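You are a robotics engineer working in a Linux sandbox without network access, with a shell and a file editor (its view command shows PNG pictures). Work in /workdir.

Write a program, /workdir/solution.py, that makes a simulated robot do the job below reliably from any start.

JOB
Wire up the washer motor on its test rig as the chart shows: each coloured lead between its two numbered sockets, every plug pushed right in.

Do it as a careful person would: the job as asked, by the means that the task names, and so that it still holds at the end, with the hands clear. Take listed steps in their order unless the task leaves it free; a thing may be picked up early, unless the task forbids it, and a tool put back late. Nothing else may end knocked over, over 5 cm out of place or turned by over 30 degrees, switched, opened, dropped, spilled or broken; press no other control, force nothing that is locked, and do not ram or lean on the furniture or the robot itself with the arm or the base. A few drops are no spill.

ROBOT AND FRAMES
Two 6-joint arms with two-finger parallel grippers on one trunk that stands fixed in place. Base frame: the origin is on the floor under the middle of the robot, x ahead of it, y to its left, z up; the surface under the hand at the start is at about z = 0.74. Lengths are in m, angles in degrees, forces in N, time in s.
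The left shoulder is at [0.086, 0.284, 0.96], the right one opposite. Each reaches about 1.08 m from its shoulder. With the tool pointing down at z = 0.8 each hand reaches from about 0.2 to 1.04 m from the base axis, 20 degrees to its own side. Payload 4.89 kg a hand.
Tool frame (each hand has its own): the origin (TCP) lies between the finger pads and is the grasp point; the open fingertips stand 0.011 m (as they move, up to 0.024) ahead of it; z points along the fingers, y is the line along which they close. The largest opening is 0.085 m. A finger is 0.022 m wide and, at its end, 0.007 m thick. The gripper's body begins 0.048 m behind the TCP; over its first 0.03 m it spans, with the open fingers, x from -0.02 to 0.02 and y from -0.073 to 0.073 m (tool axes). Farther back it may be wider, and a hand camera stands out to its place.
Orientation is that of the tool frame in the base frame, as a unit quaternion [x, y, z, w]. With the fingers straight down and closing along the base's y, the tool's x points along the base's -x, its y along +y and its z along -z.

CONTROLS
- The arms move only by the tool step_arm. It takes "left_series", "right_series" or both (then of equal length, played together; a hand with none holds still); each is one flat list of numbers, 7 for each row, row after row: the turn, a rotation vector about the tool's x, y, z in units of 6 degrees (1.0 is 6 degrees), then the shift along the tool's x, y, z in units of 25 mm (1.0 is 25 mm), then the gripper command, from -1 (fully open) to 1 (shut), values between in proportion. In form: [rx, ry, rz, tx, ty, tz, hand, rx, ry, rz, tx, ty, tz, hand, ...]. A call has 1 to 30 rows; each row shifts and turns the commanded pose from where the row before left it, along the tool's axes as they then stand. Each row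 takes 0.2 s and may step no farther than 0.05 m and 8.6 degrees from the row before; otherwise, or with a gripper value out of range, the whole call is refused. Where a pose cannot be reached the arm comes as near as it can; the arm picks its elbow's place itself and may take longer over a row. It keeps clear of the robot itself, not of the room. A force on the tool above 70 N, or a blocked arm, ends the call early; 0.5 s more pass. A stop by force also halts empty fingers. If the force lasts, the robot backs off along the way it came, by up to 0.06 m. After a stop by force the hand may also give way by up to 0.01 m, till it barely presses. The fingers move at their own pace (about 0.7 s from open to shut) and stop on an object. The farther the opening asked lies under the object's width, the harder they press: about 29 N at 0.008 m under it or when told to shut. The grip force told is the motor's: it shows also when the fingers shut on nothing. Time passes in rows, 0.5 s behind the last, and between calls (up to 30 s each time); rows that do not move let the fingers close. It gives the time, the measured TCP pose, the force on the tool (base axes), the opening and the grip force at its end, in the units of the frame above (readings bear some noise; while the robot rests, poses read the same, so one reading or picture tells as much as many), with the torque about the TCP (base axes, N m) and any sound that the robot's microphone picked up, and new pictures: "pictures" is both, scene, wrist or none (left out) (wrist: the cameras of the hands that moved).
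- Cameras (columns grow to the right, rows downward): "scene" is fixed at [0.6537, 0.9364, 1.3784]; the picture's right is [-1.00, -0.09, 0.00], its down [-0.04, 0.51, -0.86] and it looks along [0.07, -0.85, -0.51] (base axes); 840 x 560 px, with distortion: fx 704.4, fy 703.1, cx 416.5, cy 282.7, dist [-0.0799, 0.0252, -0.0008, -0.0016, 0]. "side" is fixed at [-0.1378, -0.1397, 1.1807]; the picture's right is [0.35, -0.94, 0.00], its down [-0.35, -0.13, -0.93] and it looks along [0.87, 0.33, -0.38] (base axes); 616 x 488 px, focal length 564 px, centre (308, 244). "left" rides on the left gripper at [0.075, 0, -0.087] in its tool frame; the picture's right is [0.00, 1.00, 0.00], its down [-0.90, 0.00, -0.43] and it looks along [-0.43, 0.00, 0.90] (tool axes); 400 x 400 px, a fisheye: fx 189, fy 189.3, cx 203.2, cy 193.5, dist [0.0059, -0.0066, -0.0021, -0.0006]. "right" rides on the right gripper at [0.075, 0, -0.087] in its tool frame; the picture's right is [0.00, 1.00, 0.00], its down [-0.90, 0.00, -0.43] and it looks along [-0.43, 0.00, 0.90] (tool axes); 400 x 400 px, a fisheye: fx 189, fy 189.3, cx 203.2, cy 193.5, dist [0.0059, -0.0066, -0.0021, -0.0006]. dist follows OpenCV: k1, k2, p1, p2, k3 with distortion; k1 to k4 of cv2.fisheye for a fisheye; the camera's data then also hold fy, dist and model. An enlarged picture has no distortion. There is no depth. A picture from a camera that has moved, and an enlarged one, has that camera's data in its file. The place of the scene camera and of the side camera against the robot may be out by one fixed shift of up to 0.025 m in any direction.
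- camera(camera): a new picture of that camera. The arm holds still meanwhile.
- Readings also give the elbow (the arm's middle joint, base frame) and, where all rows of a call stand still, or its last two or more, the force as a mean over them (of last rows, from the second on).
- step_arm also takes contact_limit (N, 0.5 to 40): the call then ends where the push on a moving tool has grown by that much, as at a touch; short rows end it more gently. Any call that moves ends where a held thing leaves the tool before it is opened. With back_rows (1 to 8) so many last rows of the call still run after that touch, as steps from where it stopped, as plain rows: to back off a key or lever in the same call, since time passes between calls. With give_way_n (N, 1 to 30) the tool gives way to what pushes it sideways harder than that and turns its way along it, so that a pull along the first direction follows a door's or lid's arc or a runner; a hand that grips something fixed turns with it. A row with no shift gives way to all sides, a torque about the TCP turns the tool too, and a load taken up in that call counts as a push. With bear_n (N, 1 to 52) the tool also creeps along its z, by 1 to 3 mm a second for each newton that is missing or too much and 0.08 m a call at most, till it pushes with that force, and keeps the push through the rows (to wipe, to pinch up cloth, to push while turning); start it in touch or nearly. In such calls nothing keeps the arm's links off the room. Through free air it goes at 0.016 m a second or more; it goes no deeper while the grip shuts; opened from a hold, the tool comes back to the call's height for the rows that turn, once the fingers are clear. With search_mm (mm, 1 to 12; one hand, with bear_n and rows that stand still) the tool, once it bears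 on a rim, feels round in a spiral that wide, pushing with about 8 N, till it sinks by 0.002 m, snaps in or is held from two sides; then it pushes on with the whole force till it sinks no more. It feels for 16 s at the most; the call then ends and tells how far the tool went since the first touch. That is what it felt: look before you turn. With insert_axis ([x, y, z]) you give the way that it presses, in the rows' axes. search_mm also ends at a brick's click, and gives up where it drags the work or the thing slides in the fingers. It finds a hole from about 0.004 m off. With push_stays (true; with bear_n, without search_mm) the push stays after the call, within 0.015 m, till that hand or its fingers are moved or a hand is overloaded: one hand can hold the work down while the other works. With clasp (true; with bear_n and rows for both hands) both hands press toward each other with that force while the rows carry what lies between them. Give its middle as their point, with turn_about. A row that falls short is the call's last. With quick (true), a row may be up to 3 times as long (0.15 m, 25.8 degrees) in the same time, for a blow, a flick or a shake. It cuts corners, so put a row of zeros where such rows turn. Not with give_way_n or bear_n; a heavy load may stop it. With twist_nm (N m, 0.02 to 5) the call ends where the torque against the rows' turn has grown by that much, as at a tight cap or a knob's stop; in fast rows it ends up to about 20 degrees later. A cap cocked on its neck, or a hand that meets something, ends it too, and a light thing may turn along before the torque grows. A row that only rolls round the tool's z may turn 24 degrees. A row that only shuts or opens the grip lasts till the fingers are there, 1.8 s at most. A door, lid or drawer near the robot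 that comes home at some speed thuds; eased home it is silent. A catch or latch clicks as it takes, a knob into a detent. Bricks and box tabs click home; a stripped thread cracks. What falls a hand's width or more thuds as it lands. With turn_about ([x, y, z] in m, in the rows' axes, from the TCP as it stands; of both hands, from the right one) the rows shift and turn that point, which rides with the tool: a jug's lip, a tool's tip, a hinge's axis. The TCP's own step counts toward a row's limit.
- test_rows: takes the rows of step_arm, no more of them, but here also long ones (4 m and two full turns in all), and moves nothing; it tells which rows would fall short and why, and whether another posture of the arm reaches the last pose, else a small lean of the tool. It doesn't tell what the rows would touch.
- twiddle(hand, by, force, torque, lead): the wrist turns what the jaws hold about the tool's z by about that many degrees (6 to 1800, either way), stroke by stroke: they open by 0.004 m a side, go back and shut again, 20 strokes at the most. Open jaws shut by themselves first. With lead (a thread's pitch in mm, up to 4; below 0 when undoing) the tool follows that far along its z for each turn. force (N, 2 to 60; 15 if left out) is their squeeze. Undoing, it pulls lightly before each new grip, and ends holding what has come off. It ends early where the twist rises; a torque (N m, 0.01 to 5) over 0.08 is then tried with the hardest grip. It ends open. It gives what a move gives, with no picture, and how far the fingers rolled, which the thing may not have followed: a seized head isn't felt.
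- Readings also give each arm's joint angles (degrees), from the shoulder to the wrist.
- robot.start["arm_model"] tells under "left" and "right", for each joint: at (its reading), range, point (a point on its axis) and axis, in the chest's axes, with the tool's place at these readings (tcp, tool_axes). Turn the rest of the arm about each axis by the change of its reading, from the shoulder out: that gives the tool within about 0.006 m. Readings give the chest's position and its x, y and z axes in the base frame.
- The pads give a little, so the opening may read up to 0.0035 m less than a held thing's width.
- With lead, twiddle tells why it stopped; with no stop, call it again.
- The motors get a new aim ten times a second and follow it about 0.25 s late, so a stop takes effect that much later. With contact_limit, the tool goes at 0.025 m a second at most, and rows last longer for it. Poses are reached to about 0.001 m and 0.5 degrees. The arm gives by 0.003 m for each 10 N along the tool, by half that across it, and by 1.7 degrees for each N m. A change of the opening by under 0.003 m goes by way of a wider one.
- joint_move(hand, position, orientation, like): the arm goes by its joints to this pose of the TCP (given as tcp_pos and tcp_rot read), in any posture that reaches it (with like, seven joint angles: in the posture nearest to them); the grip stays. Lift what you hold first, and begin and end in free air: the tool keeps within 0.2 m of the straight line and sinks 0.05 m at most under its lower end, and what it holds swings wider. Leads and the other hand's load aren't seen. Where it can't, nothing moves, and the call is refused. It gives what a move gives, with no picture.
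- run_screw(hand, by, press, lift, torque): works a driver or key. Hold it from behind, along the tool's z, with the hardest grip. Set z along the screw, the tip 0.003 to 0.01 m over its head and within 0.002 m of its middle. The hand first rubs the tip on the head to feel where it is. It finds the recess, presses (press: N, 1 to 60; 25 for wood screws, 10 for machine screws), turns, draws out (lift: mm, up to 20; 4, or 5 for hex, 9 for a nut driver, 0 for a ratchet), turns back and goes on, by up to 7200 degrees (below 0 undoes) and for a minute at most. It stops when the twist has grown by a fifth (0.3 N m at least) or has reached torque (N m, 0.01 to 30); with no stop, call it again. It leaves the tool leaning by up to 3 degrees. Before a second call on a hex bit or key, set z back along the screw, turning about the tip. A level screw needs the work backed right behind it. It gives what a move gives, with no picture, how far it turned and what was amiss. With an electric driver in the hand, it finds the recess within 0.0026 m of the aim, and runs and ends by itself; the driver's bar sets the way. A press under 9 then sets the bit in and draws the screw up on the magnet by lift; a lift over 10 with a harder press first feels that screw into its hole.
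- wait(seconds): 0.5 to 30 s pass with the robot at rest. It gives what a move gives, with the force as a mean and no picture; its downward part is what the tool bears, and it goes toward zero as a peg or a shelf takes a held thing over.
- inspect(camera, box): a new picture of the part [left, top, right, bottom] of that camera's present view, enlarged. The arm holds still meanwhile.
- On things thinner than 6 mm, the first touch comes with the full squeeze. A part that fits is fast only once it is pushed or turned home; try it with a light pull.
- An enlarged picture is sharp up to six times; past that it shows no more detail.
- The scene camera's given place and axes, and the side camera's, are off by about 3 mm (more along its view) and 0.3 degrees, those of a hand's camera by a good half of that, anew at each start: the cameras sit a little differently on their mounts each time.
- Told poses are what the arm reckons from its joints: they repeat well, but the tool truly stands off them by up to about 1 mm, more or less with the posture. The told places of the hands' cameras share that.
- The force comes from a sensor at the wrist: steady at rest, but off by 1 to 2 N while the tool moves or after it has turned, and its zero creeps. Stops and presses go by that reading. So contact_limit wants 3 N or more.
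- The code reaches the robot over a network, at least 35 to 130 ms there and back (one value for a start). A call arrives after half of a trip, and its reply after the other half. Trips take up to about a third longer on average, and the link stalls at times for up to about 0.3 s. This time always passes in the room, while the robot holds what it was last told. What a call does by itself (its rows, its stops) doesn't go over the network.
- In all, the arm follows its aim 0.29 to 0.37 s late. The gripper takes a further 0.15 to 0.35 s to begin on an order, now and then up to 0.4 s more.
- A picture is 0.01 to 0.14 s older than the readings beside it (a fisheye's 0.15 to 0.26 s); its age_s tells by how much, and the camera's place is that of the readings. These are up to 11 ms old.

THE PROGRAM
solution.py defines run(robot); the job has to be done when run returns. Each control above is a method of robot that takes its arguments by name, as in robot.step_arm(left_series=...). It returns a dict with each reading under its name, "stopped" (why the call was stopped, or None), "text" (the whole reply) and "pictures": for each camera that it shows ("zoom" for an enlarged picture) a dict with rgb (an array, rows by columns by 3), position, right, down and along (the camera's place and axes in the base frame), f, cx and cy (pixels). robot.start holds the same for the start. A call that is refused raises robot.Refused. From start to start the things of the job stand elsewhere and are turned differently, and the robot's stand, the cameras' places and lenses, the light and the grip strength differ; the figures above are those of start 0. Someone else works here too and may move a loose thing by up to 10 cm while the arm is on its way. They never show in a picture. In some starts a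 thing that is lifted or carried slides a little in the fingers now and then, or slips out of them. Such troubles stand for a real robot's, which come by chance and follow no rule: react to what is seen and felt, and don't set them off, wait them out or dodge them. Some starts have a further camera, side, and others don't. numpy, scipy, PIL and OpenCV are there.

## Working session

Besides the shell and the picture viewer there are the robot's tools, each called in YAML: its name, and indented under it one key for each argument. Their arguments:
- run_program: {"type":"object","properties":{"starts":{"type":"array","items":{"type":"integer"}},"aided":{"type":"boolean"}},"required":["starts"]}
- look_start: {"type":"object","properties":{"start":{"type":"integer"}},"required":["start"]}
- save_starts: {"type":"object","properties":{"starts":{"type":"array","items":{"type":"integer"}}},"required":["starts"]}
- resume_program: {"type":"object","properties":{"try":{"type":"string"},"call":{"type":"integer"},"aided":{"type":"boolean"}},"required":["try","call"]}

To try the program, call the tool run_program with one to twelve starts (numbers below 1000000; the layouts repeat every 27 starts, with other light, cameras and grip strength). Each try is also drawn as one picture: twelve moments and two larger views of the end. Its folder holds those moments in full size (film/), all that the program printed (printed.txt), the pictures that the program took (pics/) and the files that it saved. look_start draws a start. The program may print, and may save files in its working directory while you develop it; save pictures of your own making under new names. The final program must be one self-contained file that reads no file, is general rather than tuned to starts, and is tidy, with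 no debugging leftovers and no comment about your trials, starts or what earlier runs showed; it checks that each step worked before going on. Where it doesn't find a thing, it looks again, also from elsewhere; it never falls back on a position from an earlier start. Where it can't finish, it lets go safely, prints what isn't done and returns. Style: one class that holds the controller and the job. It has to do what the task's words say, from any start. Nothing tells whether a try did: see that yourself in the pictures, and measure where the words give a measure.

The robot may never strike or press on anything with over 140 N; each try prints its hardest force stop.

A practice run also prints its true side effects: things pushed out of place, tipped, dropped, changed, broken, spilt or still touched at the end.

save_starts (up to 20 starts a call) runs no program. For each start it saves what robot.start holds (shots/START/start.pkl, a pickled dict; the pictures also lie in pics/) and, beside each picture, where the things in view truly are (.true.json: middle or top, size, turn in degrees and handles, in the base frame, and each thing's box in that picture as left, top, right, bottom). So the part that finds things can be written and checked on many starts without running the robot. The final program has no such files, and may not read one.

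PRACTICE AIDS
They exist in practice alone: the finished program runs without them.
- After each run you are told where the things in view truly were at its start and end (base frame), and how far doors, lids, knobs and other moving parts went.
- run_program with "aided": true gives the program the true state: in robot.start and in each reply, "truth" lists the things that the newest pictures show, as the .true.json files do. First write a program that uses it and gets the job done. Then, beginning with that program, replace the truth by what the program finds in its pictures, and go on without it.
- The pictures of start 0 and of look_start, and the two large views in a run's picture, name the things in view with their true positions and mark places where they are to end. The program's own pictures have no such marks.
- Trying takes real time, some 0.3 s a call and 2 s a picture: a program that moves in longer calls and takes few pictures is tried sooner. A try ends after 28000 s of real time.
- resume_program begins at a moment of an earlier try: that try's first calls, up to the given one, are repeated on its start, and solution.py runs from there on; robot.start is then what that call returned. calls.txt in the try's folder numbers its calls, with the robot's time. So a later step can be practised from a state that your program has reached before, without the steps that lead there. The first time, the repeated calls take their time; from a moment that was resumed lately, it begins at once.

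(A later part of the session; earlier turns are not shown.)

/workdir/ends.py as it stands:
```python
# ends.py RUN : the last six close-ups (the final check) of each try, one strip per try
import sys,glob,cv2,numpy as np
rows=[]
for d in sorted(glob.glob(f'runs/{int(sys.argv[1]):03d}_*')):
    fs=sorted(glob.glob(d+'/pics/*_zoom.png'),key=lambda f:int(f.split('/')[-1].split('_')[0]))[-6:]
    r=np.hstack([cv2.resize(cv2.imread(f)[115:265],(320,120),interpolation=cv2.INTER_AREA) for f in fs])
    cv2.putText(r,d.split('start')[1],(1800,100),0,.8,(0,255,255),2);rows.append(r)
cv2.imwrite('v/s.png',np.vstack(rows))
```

run_program:
  starts: [212,213,214,215,216,217,218,219,220,221,222,223]

```text
start 212: the program ran to its end; ended at 1130 s after 575 calls; force stops 0; side effects: none; picture: runs/021_start212/film.png
truly, at the start (base frame, m): green lead middle [0.816, 0.225, 0.743]; green plug middle [0.889, 0.173, 0.746], turned -139.0 degrees; green plug middle [0.858, 0.145, 0.746], turned -139.0 degrees; black lead middle [0.767, 0.387, 0.743]; black plug middle [0.831, 0.323, 0.746], turned -149.0 degrees; black plug middle [0.795, 0.301, 0.746], turned -149.0 degrees; white lead middle [0.735, 0.12, 0.743]; white plug middle [0.821, 0.093, 0.746], turned -121.0 degrees; white plug middle [0.8, 0.057, 0.746], turned -121.0 degrees; red lead middle [0.862, 0.273, 0.743]; red plug middle [0.952, 0.265, 0.746], turned -109.0 degrees; red plug middle [0.938, 0.225, 0.746], turned -109.0 degrees; blue lead middle [0.484, -0.035, 0.743]; blue plug middle [0.568, -0.06, 0.746], turned -114.0 degrees; blue plug middle [0.551, -0.098, 0.746], turned -114.0 degrees; orange lead middle [0.645, 0.118, 0.743]
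truly, at the end (base frame, m): green lead middle [0.936, 0.249, 0.763]; green plug middle [1.012, 0.205, 0.78], turned -135.0 degrees; green plug middle [0.979, 0.172, 0.78], turned -135.0 degrees; black lead middle [0.87, 0.182, 0.763]; black plug middle [0.956, 0.15, 0.78], turned -135.0 degrees; black plug middle [0.901, 0.095, 0.78], turned -135.0 degrees; white lead middle [0.847, 0.159, 0.763]; white plug middle [0.934, 0.127, 0.78], turned -135.0 degrees; white plug middle [0.879, 0.072, 0.78], turned -135.0 degrees; red lead middle [0.769, 0.081, 0.764]; red plug middle [0.856, 0.049, 0.78], turned -135.0 degrees; red plug middle [0.801, -0.006, 0.78], turned -135.0 degrees; blue lead middle [0.726, 0.027, 0.764]; blue plug middle [0.833, 0.027, 0.78], turned -135.0 degrees; blue plug middle [0.723, -0.084, 0.78], turned -135.0 degrees; orange lead middle [0.702, 0.015, 0.763]
Done: every lead is wired as the chart shows, and every plug is seen right in.

start 213: the program ran to its end; ended at 1111 s after 555 calls; force stops 0; side effects: none; picture: runs/021_start213/film.png
truly, at the start (base frame, m): green lead middle [0.703, 0.28, 0.743]; green plug middle [0.773, 0.223, 0.746], turned -141.0 degrees; green plug middle [0.74, 0.198, 0.746], turned -142.0 degrees; black lead middle [0.831, 0.335, 0.743]; black plug middle [0.866, 0.252, 0.746], turned -171.0 degrees; black plug middle [0.824, 0.245, 0.746], turned -171.0 degrees; white lead middle [0.567, 0.087, 0.743]; white plug middle [0.657, 0.082, 0.746], turned -107.0 degrees; white plug middle [0.645, 0.042, 0.746], turned -107.0 degrees; red lead middle [0.697, 0.342, 0.744]; red plug middle [0.787, 0.335, 0.746], turned -105.0 degrees; red plug middle [0.774, 0.296, 0.746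], turned -109.0 degrees; blue lead middle [0.434, -0.006, 0.743]; blue plug middle [0.513, -0.049, 0.746], turned -132.0 degrees; blue plug middle [0.485, -0.08, 0.746], turned -132.0 degrees; orange lead middle [0.642, 0.232, 0.743]
truly, at the end (base frame, m): green lead middle [0.832, 0.285, 0.761]; green plug middle [0.905, 0.24, 0.78], turned -135.0 degrees; green plug middle [0.873, 0.208, 0.78], turned -135.0 degrees; black lead middle [0.763, 0.216, 0.763]; black plug middle [0.85, 0.185, 0.78], turned -135.0 degrees; black plug middle [0.795, 0.13, 0.78], turned -135.0 degrees; white lead middle [0.741, 0.194, 0.762]; white plug middle [0.828, 0.162, 0.78], turned -135.0 degrees; white plug middle [0.772, 0.107, 0.78], turned -135.0 degrees; red lead middle [0.663, 0.116, 0.764]; red plug middle [0.75, 0.085, 0.78], turned -135.0 degrees; red plug middle [0.695, 0.029, 0.78], turned -135.0 degrees; blue lead middle [0.619, 0.06, 0.763]; blue plug middle [0.727, 0.062, 0.78], turned -135.0 degrees; blue plug middle [0.617, -0.048, 0.78], turned -136.0 degrees; orange lead middle [0.596, 0.051, 0.765]
Done: every lead is wired as the chart shows, and every plug is seen right in.

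start 214: the program ran to its end; ended at 1093 s after 550 calls; force stops 0; side effects: none; picture: runs/021_start214/film.png
truly, at the start (base frame, m): green lead middle [0.716, 0.315, 0.743]; green plug middle [0.806, 0.304, 0.746], turned -111.0 degrees; green plug middle [0.791, 0.264, 0.746], turned -111.0 degrees; black lead middle [0.899, 0.477, 0.743]; black plug middle [0.966, 0.417, 0.746], turned -145.0 degrees; black plug middle [0.932, 0.393, 0.746], turned -145.0 degrees; white lead middle [0.661, 0.263, 0.743]; white plug middle [0.736, 0.212, 0.746], turned -138.0 degrees; white plug middle [0.705, 0.184, 0.746], turned -138.0 degrees; red lead middle [0.827, 0.524, 0.743]; red plug middle [0.894, 0.464, 0.746], turned -145.0 degrees; red plug middle [0.859, 0.439, 0.746], turned -146.0 degrees; blue lead middle [0.41, -0.029, 0.743]; blue plug middle [0.5, -0.036, 0.746], turned -108.0 degrees; blue plug middle [0.487, -0.076, 0.746], turned -108.0 degrees; orange lead middle [0.541, 0.29, 0.743]
truly, at the end (base frame, m): green lead middle [0.865, 0.389, 0.762]; green plug middle [0.941, 0.346, 0.78], turned -135.0 degrees; green plug middle [0.908, 0.314, 0.78], turned -135.0 degrees; black lead middle [0.799, 0.322, 0.761]; black plug middle [0.886, 0.291, 0.78], turned -135.0 degrees; black plug middle [0.831, 0.236, 0.78], turned -135.0 degrees; white lead middle [0.776, 0.3, 0.764]; white plug middle [0.863, 0.268, 0.78], turned -135.0 degrees; white plug middle [0.808, 0.213, 0.78], turned -135.0 degrees; red lead middle [0.7, 0.224, 0.762]; red plug middle [0.785, 0.191, 0.78], turned -135.0 degrees; red plug middle [0.73, 0.135, 0.78], turned -135.0 degrees; blue lead middle [0.654, 0.167, 0.765]; blue plug middle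 [0.763, 0.168, 0.78], turned -135.0 degrees; blue plug middle [0.652, 0.058, 0.78], turned -135.0 degrees; orange lead middle [0.631, 0.157, 0.765]
Setback with 9 plugs in: the fingers do not hold the plug by its barrel.
Done: every lead is wired as the chart shows, and every plug is seen right in.

start 215: the program ran to its end; ended at 1107 s after 551 calls; force stops 0; side effects: none; picture: runs/021_start215/film.png
truly, at the start (base frame, m): green lead middle [0.747, 0.296, 0.743]; green plug middle [0.822, 0.246, 0.746], turned -138.0 degrees; green plug middle [0.79, 0.218, 0.746], turned -138.0 degrees; black lead middle [0.836, 0.338, 0.743]; black plug middle [0.893, 0.278, 0.746], turned -136.0 degrees; black plug middle [0.862, 0.249, 0.746], turned -136.0 degrees; white lead middle [0.686, 0.222, 0.743]; white plug middle [0.764, 0.178, 0.746], turned -133.0 degrees; white plug middle [0.736, 0.147, 0.746], turned -133.0 degrees; red lead middle [0.719, 0.405, 0.743]; red plug middle [0.797, 0.361, 0.746], turned -133.0 degrees; red plug middle [0.769, 0.33, 0.746], turned -133.0 degrees; blue lead middle [0.414, 0.066, 0.743]; blue plug middle [0.462, -0.01, 0.746], turned -161.0 degrees; blue plug middle [0.422, -0.024, 0.746], turned -161.0 degrees; orange lead middle [0.57, 0.168, 0.743]
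truly, at the end (base frame, m): green lead middle [0.83, 0.283, 0.762]; green plug middle [0.905, 0.24, 0.78], turned -135.0 degrees; green plug middle [0.873, 0.208, 0.78], turned -135.0 degrees; black lead middle [0.775, 0.225, 0.764]; black plug middle [0.85, 0.185, 0.78], turned -135.0 degrees; black plug middle [0.795, 0.13, 0.78], turned -135.0 degrees; white lead middle [0.741, 0.194, 0.762]; white plug middle [0.828, 0.162, 0.78], turned -135.0 degrees; white plug middle [0.773, 0.107, 0.78], turned -135.0 degrees; red lead middle [0.662, 0.116, 0.765]; red plug middle [0.75, 0.085, 0.78], turned -135.0 degrees; red plug middle [0.695, 0.029, 0.78], turned -135.0 degrees; blue lead middle [0.618, 0.061, 0.765]; blue plug middle [0.727, 0.062, 0.78], turned -135.0 degrees; blue plug middle [0.617, -0.048, 0.78], turned -135.0 degrees; orange lead middle [0.596, 0.051, 0.764]
Done: every lead is wired as the chart shows, and every plug is seen right in.

start 216: the program ran to its end; ended at 1201 s after 604 calls; force stops 0; side effects: none; picture: runs/021_start216/film.png
truly, at the start (base frame, m): green lead middle [0.726, 0.241, 0.744]; green plug middle [0.817, 0.213, 0.746], turned -116.0 degrees; green plug middle [0.789, 0.185, 0.746], turned -114.0 degrees; black lead middle [0.929, 0.36, 0.743]; black plug middle [0.999, 0.329, 0.746], turned -106.0 degrees; black plug middle [0.987, 0.288, 0.746], turned -106.0 degrees; white lead middle [0.617, 0.06, 0.743]; white plug middle [0.706, 0.042, 0.746], turned -115.0 degrees; white plug middle [0.688, 0.004, 0.746], turned -115.0 degrees; red lead middle [0.82, 0.349, 0.743]; red plug middle [0.91, 0.351, 0.746], turned -103.0 degrees; red plug middle [0.901, 0.31, 0.746], turned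 -102.0 degrees; blue lead middle [0.495, -0.072, 0.743]; blue plug middle [0.574, -0.112, 0.746], turned -126.0 degrees; blue plug middle [0.549, -0.146, 0.746], turned -126.0 degrees; orange lead middle [0.735, 0.204, 0.745]
truly, at the end (base frame, m): green lead middle [0.901, 0.283, 0.761]; green plug middle [0.976, 0.24, 0.78], turned -135.0 degrees; green plug middle [0.944, 0.208, 0.78], turned -135.0 degrees; black lead middle [0.854, 0.227, 0.761]; black plug middle [0.921, 0.185, 0.78], turned -135.0 degrees; black plug middle [0.866, 0.13, 0.78], turned -135.0 degrees; white lead middle [0.811, 0.194, 0.764]; white plug middle [0.898, 0.162, 0.78], turned -135.0 degrees; white plug middle [0.843, 0.107, 0.78], turned -135.0 degrees; red lead middle [0.733, 0.116, 0.764]; red plug middle [0.821, 0.084, 0.78], turned -135.0 degrees; red plug middle [0.765, 0.029, 0.78], turned -135.0 degrees; blue lead middle [0.69, 0.061, 0.763]; blue plug middle [0.798, 0.062, 0.78], turned -135.0 degrees; blue plug middle [0.688, -0.048, 0.78], turned -135.0 degrees; orange lead middle [0.667, 0.05, 0.767]
Setback with 10 plugs in: the plug sits badly in the fingers.
Done: every lead is wired as the chart shows, and every plug is seen right in.

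start 217: the program ran to its end; ended at 1099 s after 562 calls; force stops 0; side effects: none; picture: runs/021_start217/film.png
truly, at the start (base frame, m): green lead middle [0.717, 0.185, 0.744]; green plug middle [0.807, 0.178, 0.746], turned -108.0 degrees; green plug middle [0.794, 0.138, 0.746], turned -108.0 degrees; black lead middle [0.889, 0.332, 0.743]; black plug middle [0.971, 0.294, 0.746], turned -129.0 degrees; black plug middle [0.944, 0.261, 0.746], turned -129.0 degrees; white lead middle [0.713, 0.08, 0.744]; white plug middle [0.783, 0.027, 0.746], turned -136.0 degrees; white plug middle [0.753, -0.002, 0.746], turned -136.0 degrees; red lead middle [0.803, 0.225, 0.743]; red plug middle [0.893, 0.218, 0.746], turned -108.0 degrees; red plug middle [0.88, 0.178, 0.746], turned -108.0 degrees; blue lead middle [0.436, -0.058, 0.743]; blue plug middle [0.525, -0.076, 0.746], turned -115.0 degrees; blue plug middle [0.507, -0.114, 0.746], turned -115.0 degrees; orange lead middle [0.676, 0.146, 0.743]
truly, at the end (base frame, m): green lead middle [0.899, 0.213, 0.763]; green plug middle [0.976, 0.169, 0.78], turned -135.0 degrees; green plug middle [0.944, 0.137, 0.78], turned -135.0 degrees; black lead middle [0.835, 0.147, 0.762]; black plug middle [0.921, 0.114, 0.78], turned -135.0 degrees; black plug middle [0.866, 0.059, 0.78], turned -135.0 degrees; white lead middle [0.815, 0.127, 0.763]; white plug middle [0.898, 0.092, 0.78], turned -135.0 degrees; white plug middle [0.843, 0.036, 0.78], turned -135.0 degrees; red lead middle [0.734, 0.046, 0.765]; red plug middle [0.821, 0.014, 0.78], turned -135.0 degrees; red plug middle [0.765, -0.041, 0.78], turned -135.0 degrees; blue lead middle [0.689, -0.01, 0.765]; blue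 plug middle [0.798, -0.009, 0.78], turned -135.0 degrees; blue plug middle [0.688, -0.119, 0.78], turned -135.0 degrees; orange lead middle [0.666, -0.02, 0.765]
Setback with 12 plugs in: the plug lies too close to other leads.
Done: every lead is wired as the chart shows, and every plug is seen right in.

start 218: the program ran to its end; ended at 1064 s after 529 calls; force stops 0; side effects: none; picture: runs/021_start218/film.png
truly, at the start (base frame, m): green lead middle [0.668, 0.281, 0.747]; green plug middle [0.756, 0.274, 0.746], turned -106.0 degrees; green plug middle [0.745, 0.233, 0.746], turned -106.0 degrees; black lead middle [0.816, 0.399, 0.742]; black plug middle [0.867, 0.342, 0.746], turned -131.0 degrees; black plug middle [0.839, 0.31, 0.746], turned -131.0 degrees; white lead middle [0.631, 0.388, 0.743]; white plug middle [0.699, 0.328, 0.746], turned -145.0 degrees; white plug middle [0.664, 0.304, 0.746], turned -145.0 degrees; red lead middle [0.753, 0.45, 0.743]; red plug middle [0.806, 0.378, 0.746], turned -157.0 degrees; red plug middle [0.768, 0.362, 0.746], turned -157.0 degrees; blue lead middle [0.4, 0.126, 0.743]; blue plug middle [0.471, 0.07, 0.746], turned -142.0 degrees; blue plug middle [0.438, 0.044, 0.746], turned -142.0 degrees; orange lead middle [0.572, 0.253, 0.743]
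truly, at the end (base frame, m): green lead middle [0.832, 0.357, 0.767]; green plug middle [0.906, 0.311, 0.78], turned -135.0 degrees; green plug middle [0.873, 0.278, 0.78], turned -135.0 degrees; black lead middle [0.783, 0.297, 0.761]; black plug middle [0.85, 0.256, 0.78], turned -135.0 degrees; black plug middle [0.795, 0.201, 0.78], turned -135.0 degrees; white lead middle [0.74, 0.265, 0.764]; white plug middle [0.828, 0.233, 0.78], turned -135.0 degrees; white plug middle [0.772, 0.178, 0.78], turned -135.0 degrees; red lead middle [0.663, 0.186, 0.762]; red plug middle [0.75, 0.155, 0.78], turned -135.0 degrees; red plug middle [0.695, 0.1, 0.78], turned -135.0 degrees; blue lead middle [0.617, 0.132, 0.769]; blue plug middle [0.727, 0.133, 0.78], turned -135.0 degrees; blue plug middle [0.617, 0.022, 0.78], turned -135.0 degrees; orange lead middle [0.596, 0.121, 0.762]
Done: every lead is wired as the chart shows, and every plug is seen right in.

start 219: the program ran to its end; ended at 1072 s after 528 calls; force stops 0; side effects: none; picture: runs/021_start219/film.png
truly, at the start (base frame, m): green lead middle [0.746, 0.165, 0.743]; green plug middle [0.823, 0.118, 0.746], turned -135.0 degrees; green plug middle [0.793, 0.089, 0.746], turned -135.0 degrees; black lead middle [0.866, 0.235, 0.743]; black plug middle [0.956, 0.225, 0.746], turned -110.0 degrees; black plug middle [0.941, 0.185, 0.746], turned -110.0 degrees; white lead middle [0.704, 0.089, 0.743]; white plug middle [0.755, 0.038, 0.746], turned -123.0 degrees; white plug middle [0.732, 0.003, 0.746], turned -123.0 degrees; red lead middle [0.901, 0.389, 0.743]; red plug middle [0.943, 0.31, 0.746], turned -165.0 degrees; red plug middle [0.903, 0.299, 0.746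], turned -165.0 degrees; blue lead middle [0.45, 0.01, 0.743]; blue plug middle [0.537, -0.015, 0.746], turned -120.0 degrees; blue plug middle [0.516, -0.051, 0.746], turned -119.0 degrees; orange lead middle [0.595, 0.178, 0.743]
truly, at the end (base frame, m): green lead middle [0.936, 0.249, 0.764]; green plug middle [1.011, 0.205, 0.78], turned -135.0 degrees; green plug middle [0.979, 0.172, 0.78], turned -135.0 degrees; black lead middle [0.87, 0.181, 0.761]; black plug middle [0.956, 0.15, 0.78], turned -135.0 degrees; black plug middle [0.901, 0.094, 0.78], turned -135.0 degrees; white lead middle [0.868, 0.171, 0.768]; white plug middle [0.934, 0.127, 0.78], turned -135.0 degrees; white plug middle [0.878, 0.072, 0.78], turned -135.0 degrees; red lead middle [0.769, 0.08, 0.761]; red plug middle [0.856, 0.049, 0.78], turned -135.0 degrees; red plug middle [0.801, -0.006, 0.78], turned -135.0 degrees; blue lead middle [0.724, 0.026, 0.767]; blue plug middle [0.833, 0.027, 0.78], turned -135.0 degrees; blue plug middle [0.723, -0.084, 0.78], turned -135.0 degrees; orange lead middle [0.702, 0.016, 0.767]
Done: every lead is wired as the chart shows, and every plug is seen right in.

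start 220: the program ran to its end; ended at 1136 s after 556 calls; force stops 0; side effects: none; picture: runs/021_start220/film.png
truly, at the start (base frame, m): green lead middle [0.795, 0.383, 0.744]; green plug middle [0.829, 0.3, 0.746], turned -167.0 degrees; green plug middle [0.788, 0.293, 0.746], turned -173.0 degrees; black lead middle [0.857, 0.504, 0.743]; black plug middle [0.943, 0.478, 0.746], turned -121.0 degrees; black plug middle [0.922, 0.442, 0.746], turned -121.0 degrees; white lead middle [0.735, 0.238, 0.743]; white plug middle [0.815, 0.195, 0.746], turned -131.0 degrees; white plug middle [0.786, 0.165, 0.746], turned -129.0 degrees; red lead middle [0.843, 0.37, 0.743]; red plug middle [0.931, 0.352, 0.746], turned -116.0 degrees; red plug middle [0.913, 0.313, 0.746], turned -115.0 degrees; blue lead middle [0.47, 0.125, 0.743]; blue plug middle [0.548, 0.08, 0.746], turned -134.0 degrees; blue plug middle [0.519, 0.05, 0.746], turned -133.0 degrees; orange lead middle [0.666, 0.224, 0.743]
truly, at the end (base frame, m): green lead middle [0.899, 0.352, 0.764]; green plug middle [0.976, 0.311, 0.78], turned -135.0 degrees; green plug middle [0.944, 0.278, 0.78], turned -172.0 degrees; black lead middle [0.834, 0.287, 0.761]; black plug middle [0.921, 0.256, 0.78], turned -135.0 degrees; black plug middle [0.866, 0.201, 0.78], turned -135.0 degrees; white lead middle [0.811, 0.265, 0.763]; white plug middle [0.898, 0.233, 0.78], turned -135.0 degrees; white plug middle [0.843, 0.178, 0.78], turned -135.0 degrees; red lead middle [0.734, 0.187, 0.762]; red plug middle [0.821, 0.155, 0.78], turned -135.0 degrees; red plug middle [0.765, 0.1, 0.78], turned -135.0 degrees; blue lead middle [0.688, 0.132, 0.767]; blue plug middle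 [0.798, 0.133, 0.78], turned -135.0 degrees; blue plug middle [0.688, 0.022, 0.78], turned -135.0 degrees; orange lead middle [0.667, 0.121, 0.762]
Done: every lead is wired as the chart shows, and every plug is seen right in.

start 221: the program ran to its end; ended at 1063 s after 529 calls; force stops 0; side effects: none; picture: runs/021_start221/film.png
truly, at the start (base frame, m): green lead middle [0.775, 0.205, 0.744]; green plug middle [0.864, 0.216, 0.746], turned -96.0 degrees; green plug middle [0.859, 0.175, 0.746], turned -96.0 degrees; black lead middle [0.71, 0.414, 0.742]; black plug middle [0.784, 0.364, 0.746], turned -138.0 degrees; black plug middle [0.753, 0.336, 0.746], turned -138.0 degrees; white lead middle [0.568, 0.18, 0.743]; white plug middle [0.658, 0.186, 0.746], turned -100.0 degrees; white plug middle [0.651, 0.145, 0.746], turned -99.0 degrees; red lead middle [0.85, 0.376, 0.743]; red plug middle [0.884, 0.293, 0.746], turned -172.0 degrees; red plug middle [0.842, 0.287, 0.746], turned -172.0 degrees; blue lead middle [0.399, 0.054, 0.743]; blue plug middle [0.45, -0.02, 0.746], turned -159.0 degrees; blue plug middle [0.411, -0.035, 0.746], turned -159.0 degrees; orange lead middle [0.731, 0.168, 0.744]
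truly, at the end (base frame, m): green lead middle [0.865, 0.248, 0.761]; green plug middle [0.941, 0.205, 0.78], turned -135.0 degrees; green plug middle [0.908, 0.172, 0.78], turned -135.0 degrees; black lead middle [0.798, 0.182, 0.765]; black plug middle [0.886, 0.15, 0.78], turned -135.0 degrees; black plug middle [0.83, 0.095, 0.78], turned -135.0 degrees; white lead middle [0.776, 0.159, 0.766]; white plug middle [0.863, 0.127, 0.78], turned -135.0 degrees; white plug middle [0.808, 0.072, 0.78], turned -135.0 degrees; red lead middle [0.698, 0.081, 0.764]; red plug middle [0.785, 0.049, 0.78], turned -135.0 degrees; red plug middle [0.73, -0.006, 0.78], turned -135.0 degrees; blue lead middle [0.654, 0.025, 0.764]; blue plug middle [0.763, 0.027, 0.78], turned -135.0 degrees; blue plug middle [0.652, -0.084, 0.78], turned -135.0 degrees; orange lead middle [0.631, 0.015, 0.765]
Done: every lead is wired as the chart shows, and every plug is seen right in.

start 222: the program ran to its end; ended at 1024 s after 522 calls; force stops 0; side effects: none; picture: runs/021_start222/film.png
truly, at the start (base frame, m): green lead middle [0.714, 0.231, 0.743]; green plug middle [0.785, 0.176, 0.746], turned -141.0 degrees; green plug middle [0.752, 0.15, 0.746], turned -141.0 degrees; black lead middle [0.813, 0.443, 0.743]; black plug middle [0.884, 0.388, 0.746], turned -141.0 degrees; black plug middle [0.852, 0.361, 0.746], turned -141.0 degrees; white lead middle [0.616, 0.065, 0.744]; white plug middle [0.7, 0.029, 0.746], turned -126.0 degrees; white plug middle [0.674, -0.001, 0.746], turned -124.0 degrees; red lead middle [0.818, 0.284, 0.743]; red plug middle [0.89, 0.23, 0.746], turned -140.0 degrees; red plug middle [0.858, 0.203, 0.746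], turned -140.0 degrees; blue lead middle [0.378, 0.0, 0.743]; blue plug middle [0.461, -0.034, 0.746], turned -126.0 degrees; blue plug middle [0.436, -0.068, 0.746], turned -126.0 degrees; orange lead middle [0.581, 0.03, 0.744]
truly, at the end (base frame, m): green lead middle [0.865, 0.248, 0.762]; green plug middle [0.941, 0.205, 0.78], turned -135.0 degrees; green plug middle [0.908, 0.172, 0.78], turned -135.0 degrees; black lead middle [0.799, 0.181, 0.762]; black plug middle [0.886, 0.15, 0.78], turned -135.0 degrees; black plug middle [0.83, 0.094, 0.78], turned -135.0 degrees; white lead middle [0.776, 0.159, 0.763]; white plug middle [0.863, 0.127, 0.78], turned -135.0 degrees; white plug middle [0.808, 0.072, 0.78], turned -135.0 degrees; red lead middle [0.699, 0.081, 0.762]; red plug middle [0.785, 0.049, 0.78], turned -135.0 degrees; red plug middle [0.73, -0.006, 0.78], turned -135.0 degrees; blue lead middle [0.653, 0.026, 0.768]; blue plug middle [0.763, 0.027, 0.78], turned -135.0 degrees; blue plug middle [0.652, -0.084, 0.78], turned -135.0 degrees; orange lead middle [0.632, 0.015, 0.762]
Done: every lead is wired as the chart shows, and every plug is seen right in.

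start 223: the program ran to its end; ended at 1094 s after 546 calls; force stops 0; side effects: none; picture: runs/021_start223/film.png
truly, at the start (base frame, m): green lead middle [0.729, 0.345, 0.743]; green plug middle [0.789, 0.275, 0.746], turned -174.0 degrees; green plug middle [0.747, 0.271, 0.746], turned -174.0 degrees; black lead middle [0.885, 0.4, 0.743]; black plug middle [0.975, 0.392, 0.746], turned -109.0 degrees; black plug middle [0.961, 0.352, 0.746], turned -109.0 degrees; white lead middle [0.606, 0.322, 0.743]; white plug middle [0.661, 0.251, 0.746], turned -156.0 degrees; white plug middle [0.623, 0.234, 0.746], turned -156.0 degrees; red lead middle [0.677, 0.433, 0.743]; red plug middle [0.763, 0.407, 0.746], turned -120.0 degrees; red plug middle [0.742, 0.37, 0.746], turned -120.0 degrees; blue lead middle [0.477, -0.012, 0.743]; blue plug middle [0.514, -0.094, 0.746], turned -169.0 degrees; blue plug middle [0.473, -0.102, 0.746], turned -169.0 degrees; orange lead middle [0.661, 0.189, 0.743]
truly, at the end (base frame, m): green lead middle [0.852, 0.295, 0.764]; green plug middle [0.941, 0.275, 0.78], turned -135.0 degrees; green plug middle [0.908, 0.243, 0.78], turned -135.0 degrees; black lead middle [0.798, 0.252, 0.764]; black plug middle [0.886, 0.22, 0.78], turned -135.0 degrees; black plug middle [0.83, 0.165, 0.78], turned -135.0 degrees; white lead middle [0.775, 0.23, 0.766]; white plug middle [0.863, 0.198, 0.78], turned -135.0 degrees; white plug middle [0.808, 0.142, 0.78], turned -135.0 degrees; red lead middle [0.698, 0.152, 0.765]; red plug middle [0.785, 0.12, 0.78], turned -135.0 degrees; red plug middle [0.73, 0.065, 0.78], turned -135.0 degrees; blue lead middle [0.652, 0.096, 0.768]; blue plug middle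 [0.762, 0.097, 0.78], turned -135.0 degrees; blue plug middle [0.652, -0.013, 0.78], turned -135.0 degrees; orange lead middle [0.62, 0.062, 0.762]
Done: every lead is wired as the chart shows, and every plug is seen right in.
```

```bash
cd /workdir; sed -i 's/\[115:265\],(320,120)/[160:285],(272,85)/; s/(1800,100)/(1500,70)/' ends.py; python3 ends.py 21
```

```text
(no output)
```

View /workdir/v/s.png

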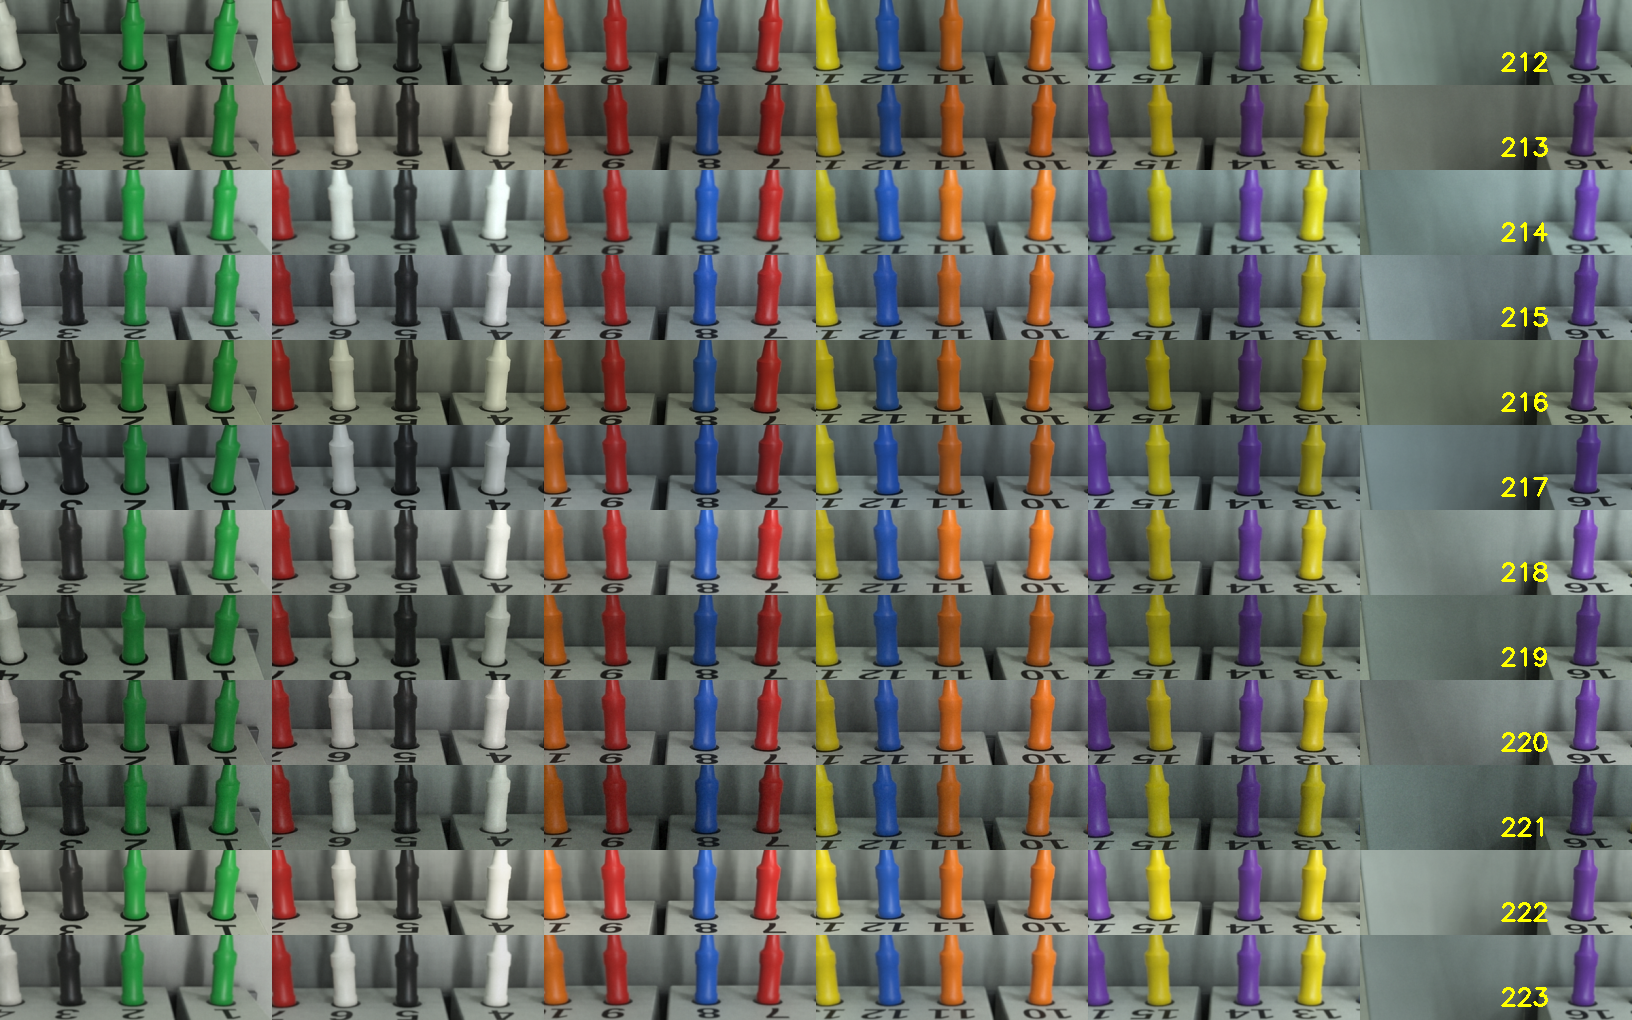

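```bash
cd /workdir && md5sum solution.py old/final_run021.py && wc -l solution.py
```

```text
946318db795d11a4f7aa6fa954a24ec2  solution.py
946318db795d11a4f7aa6fa954a24ec2  old/final_run021.py
1205 solution.py
```

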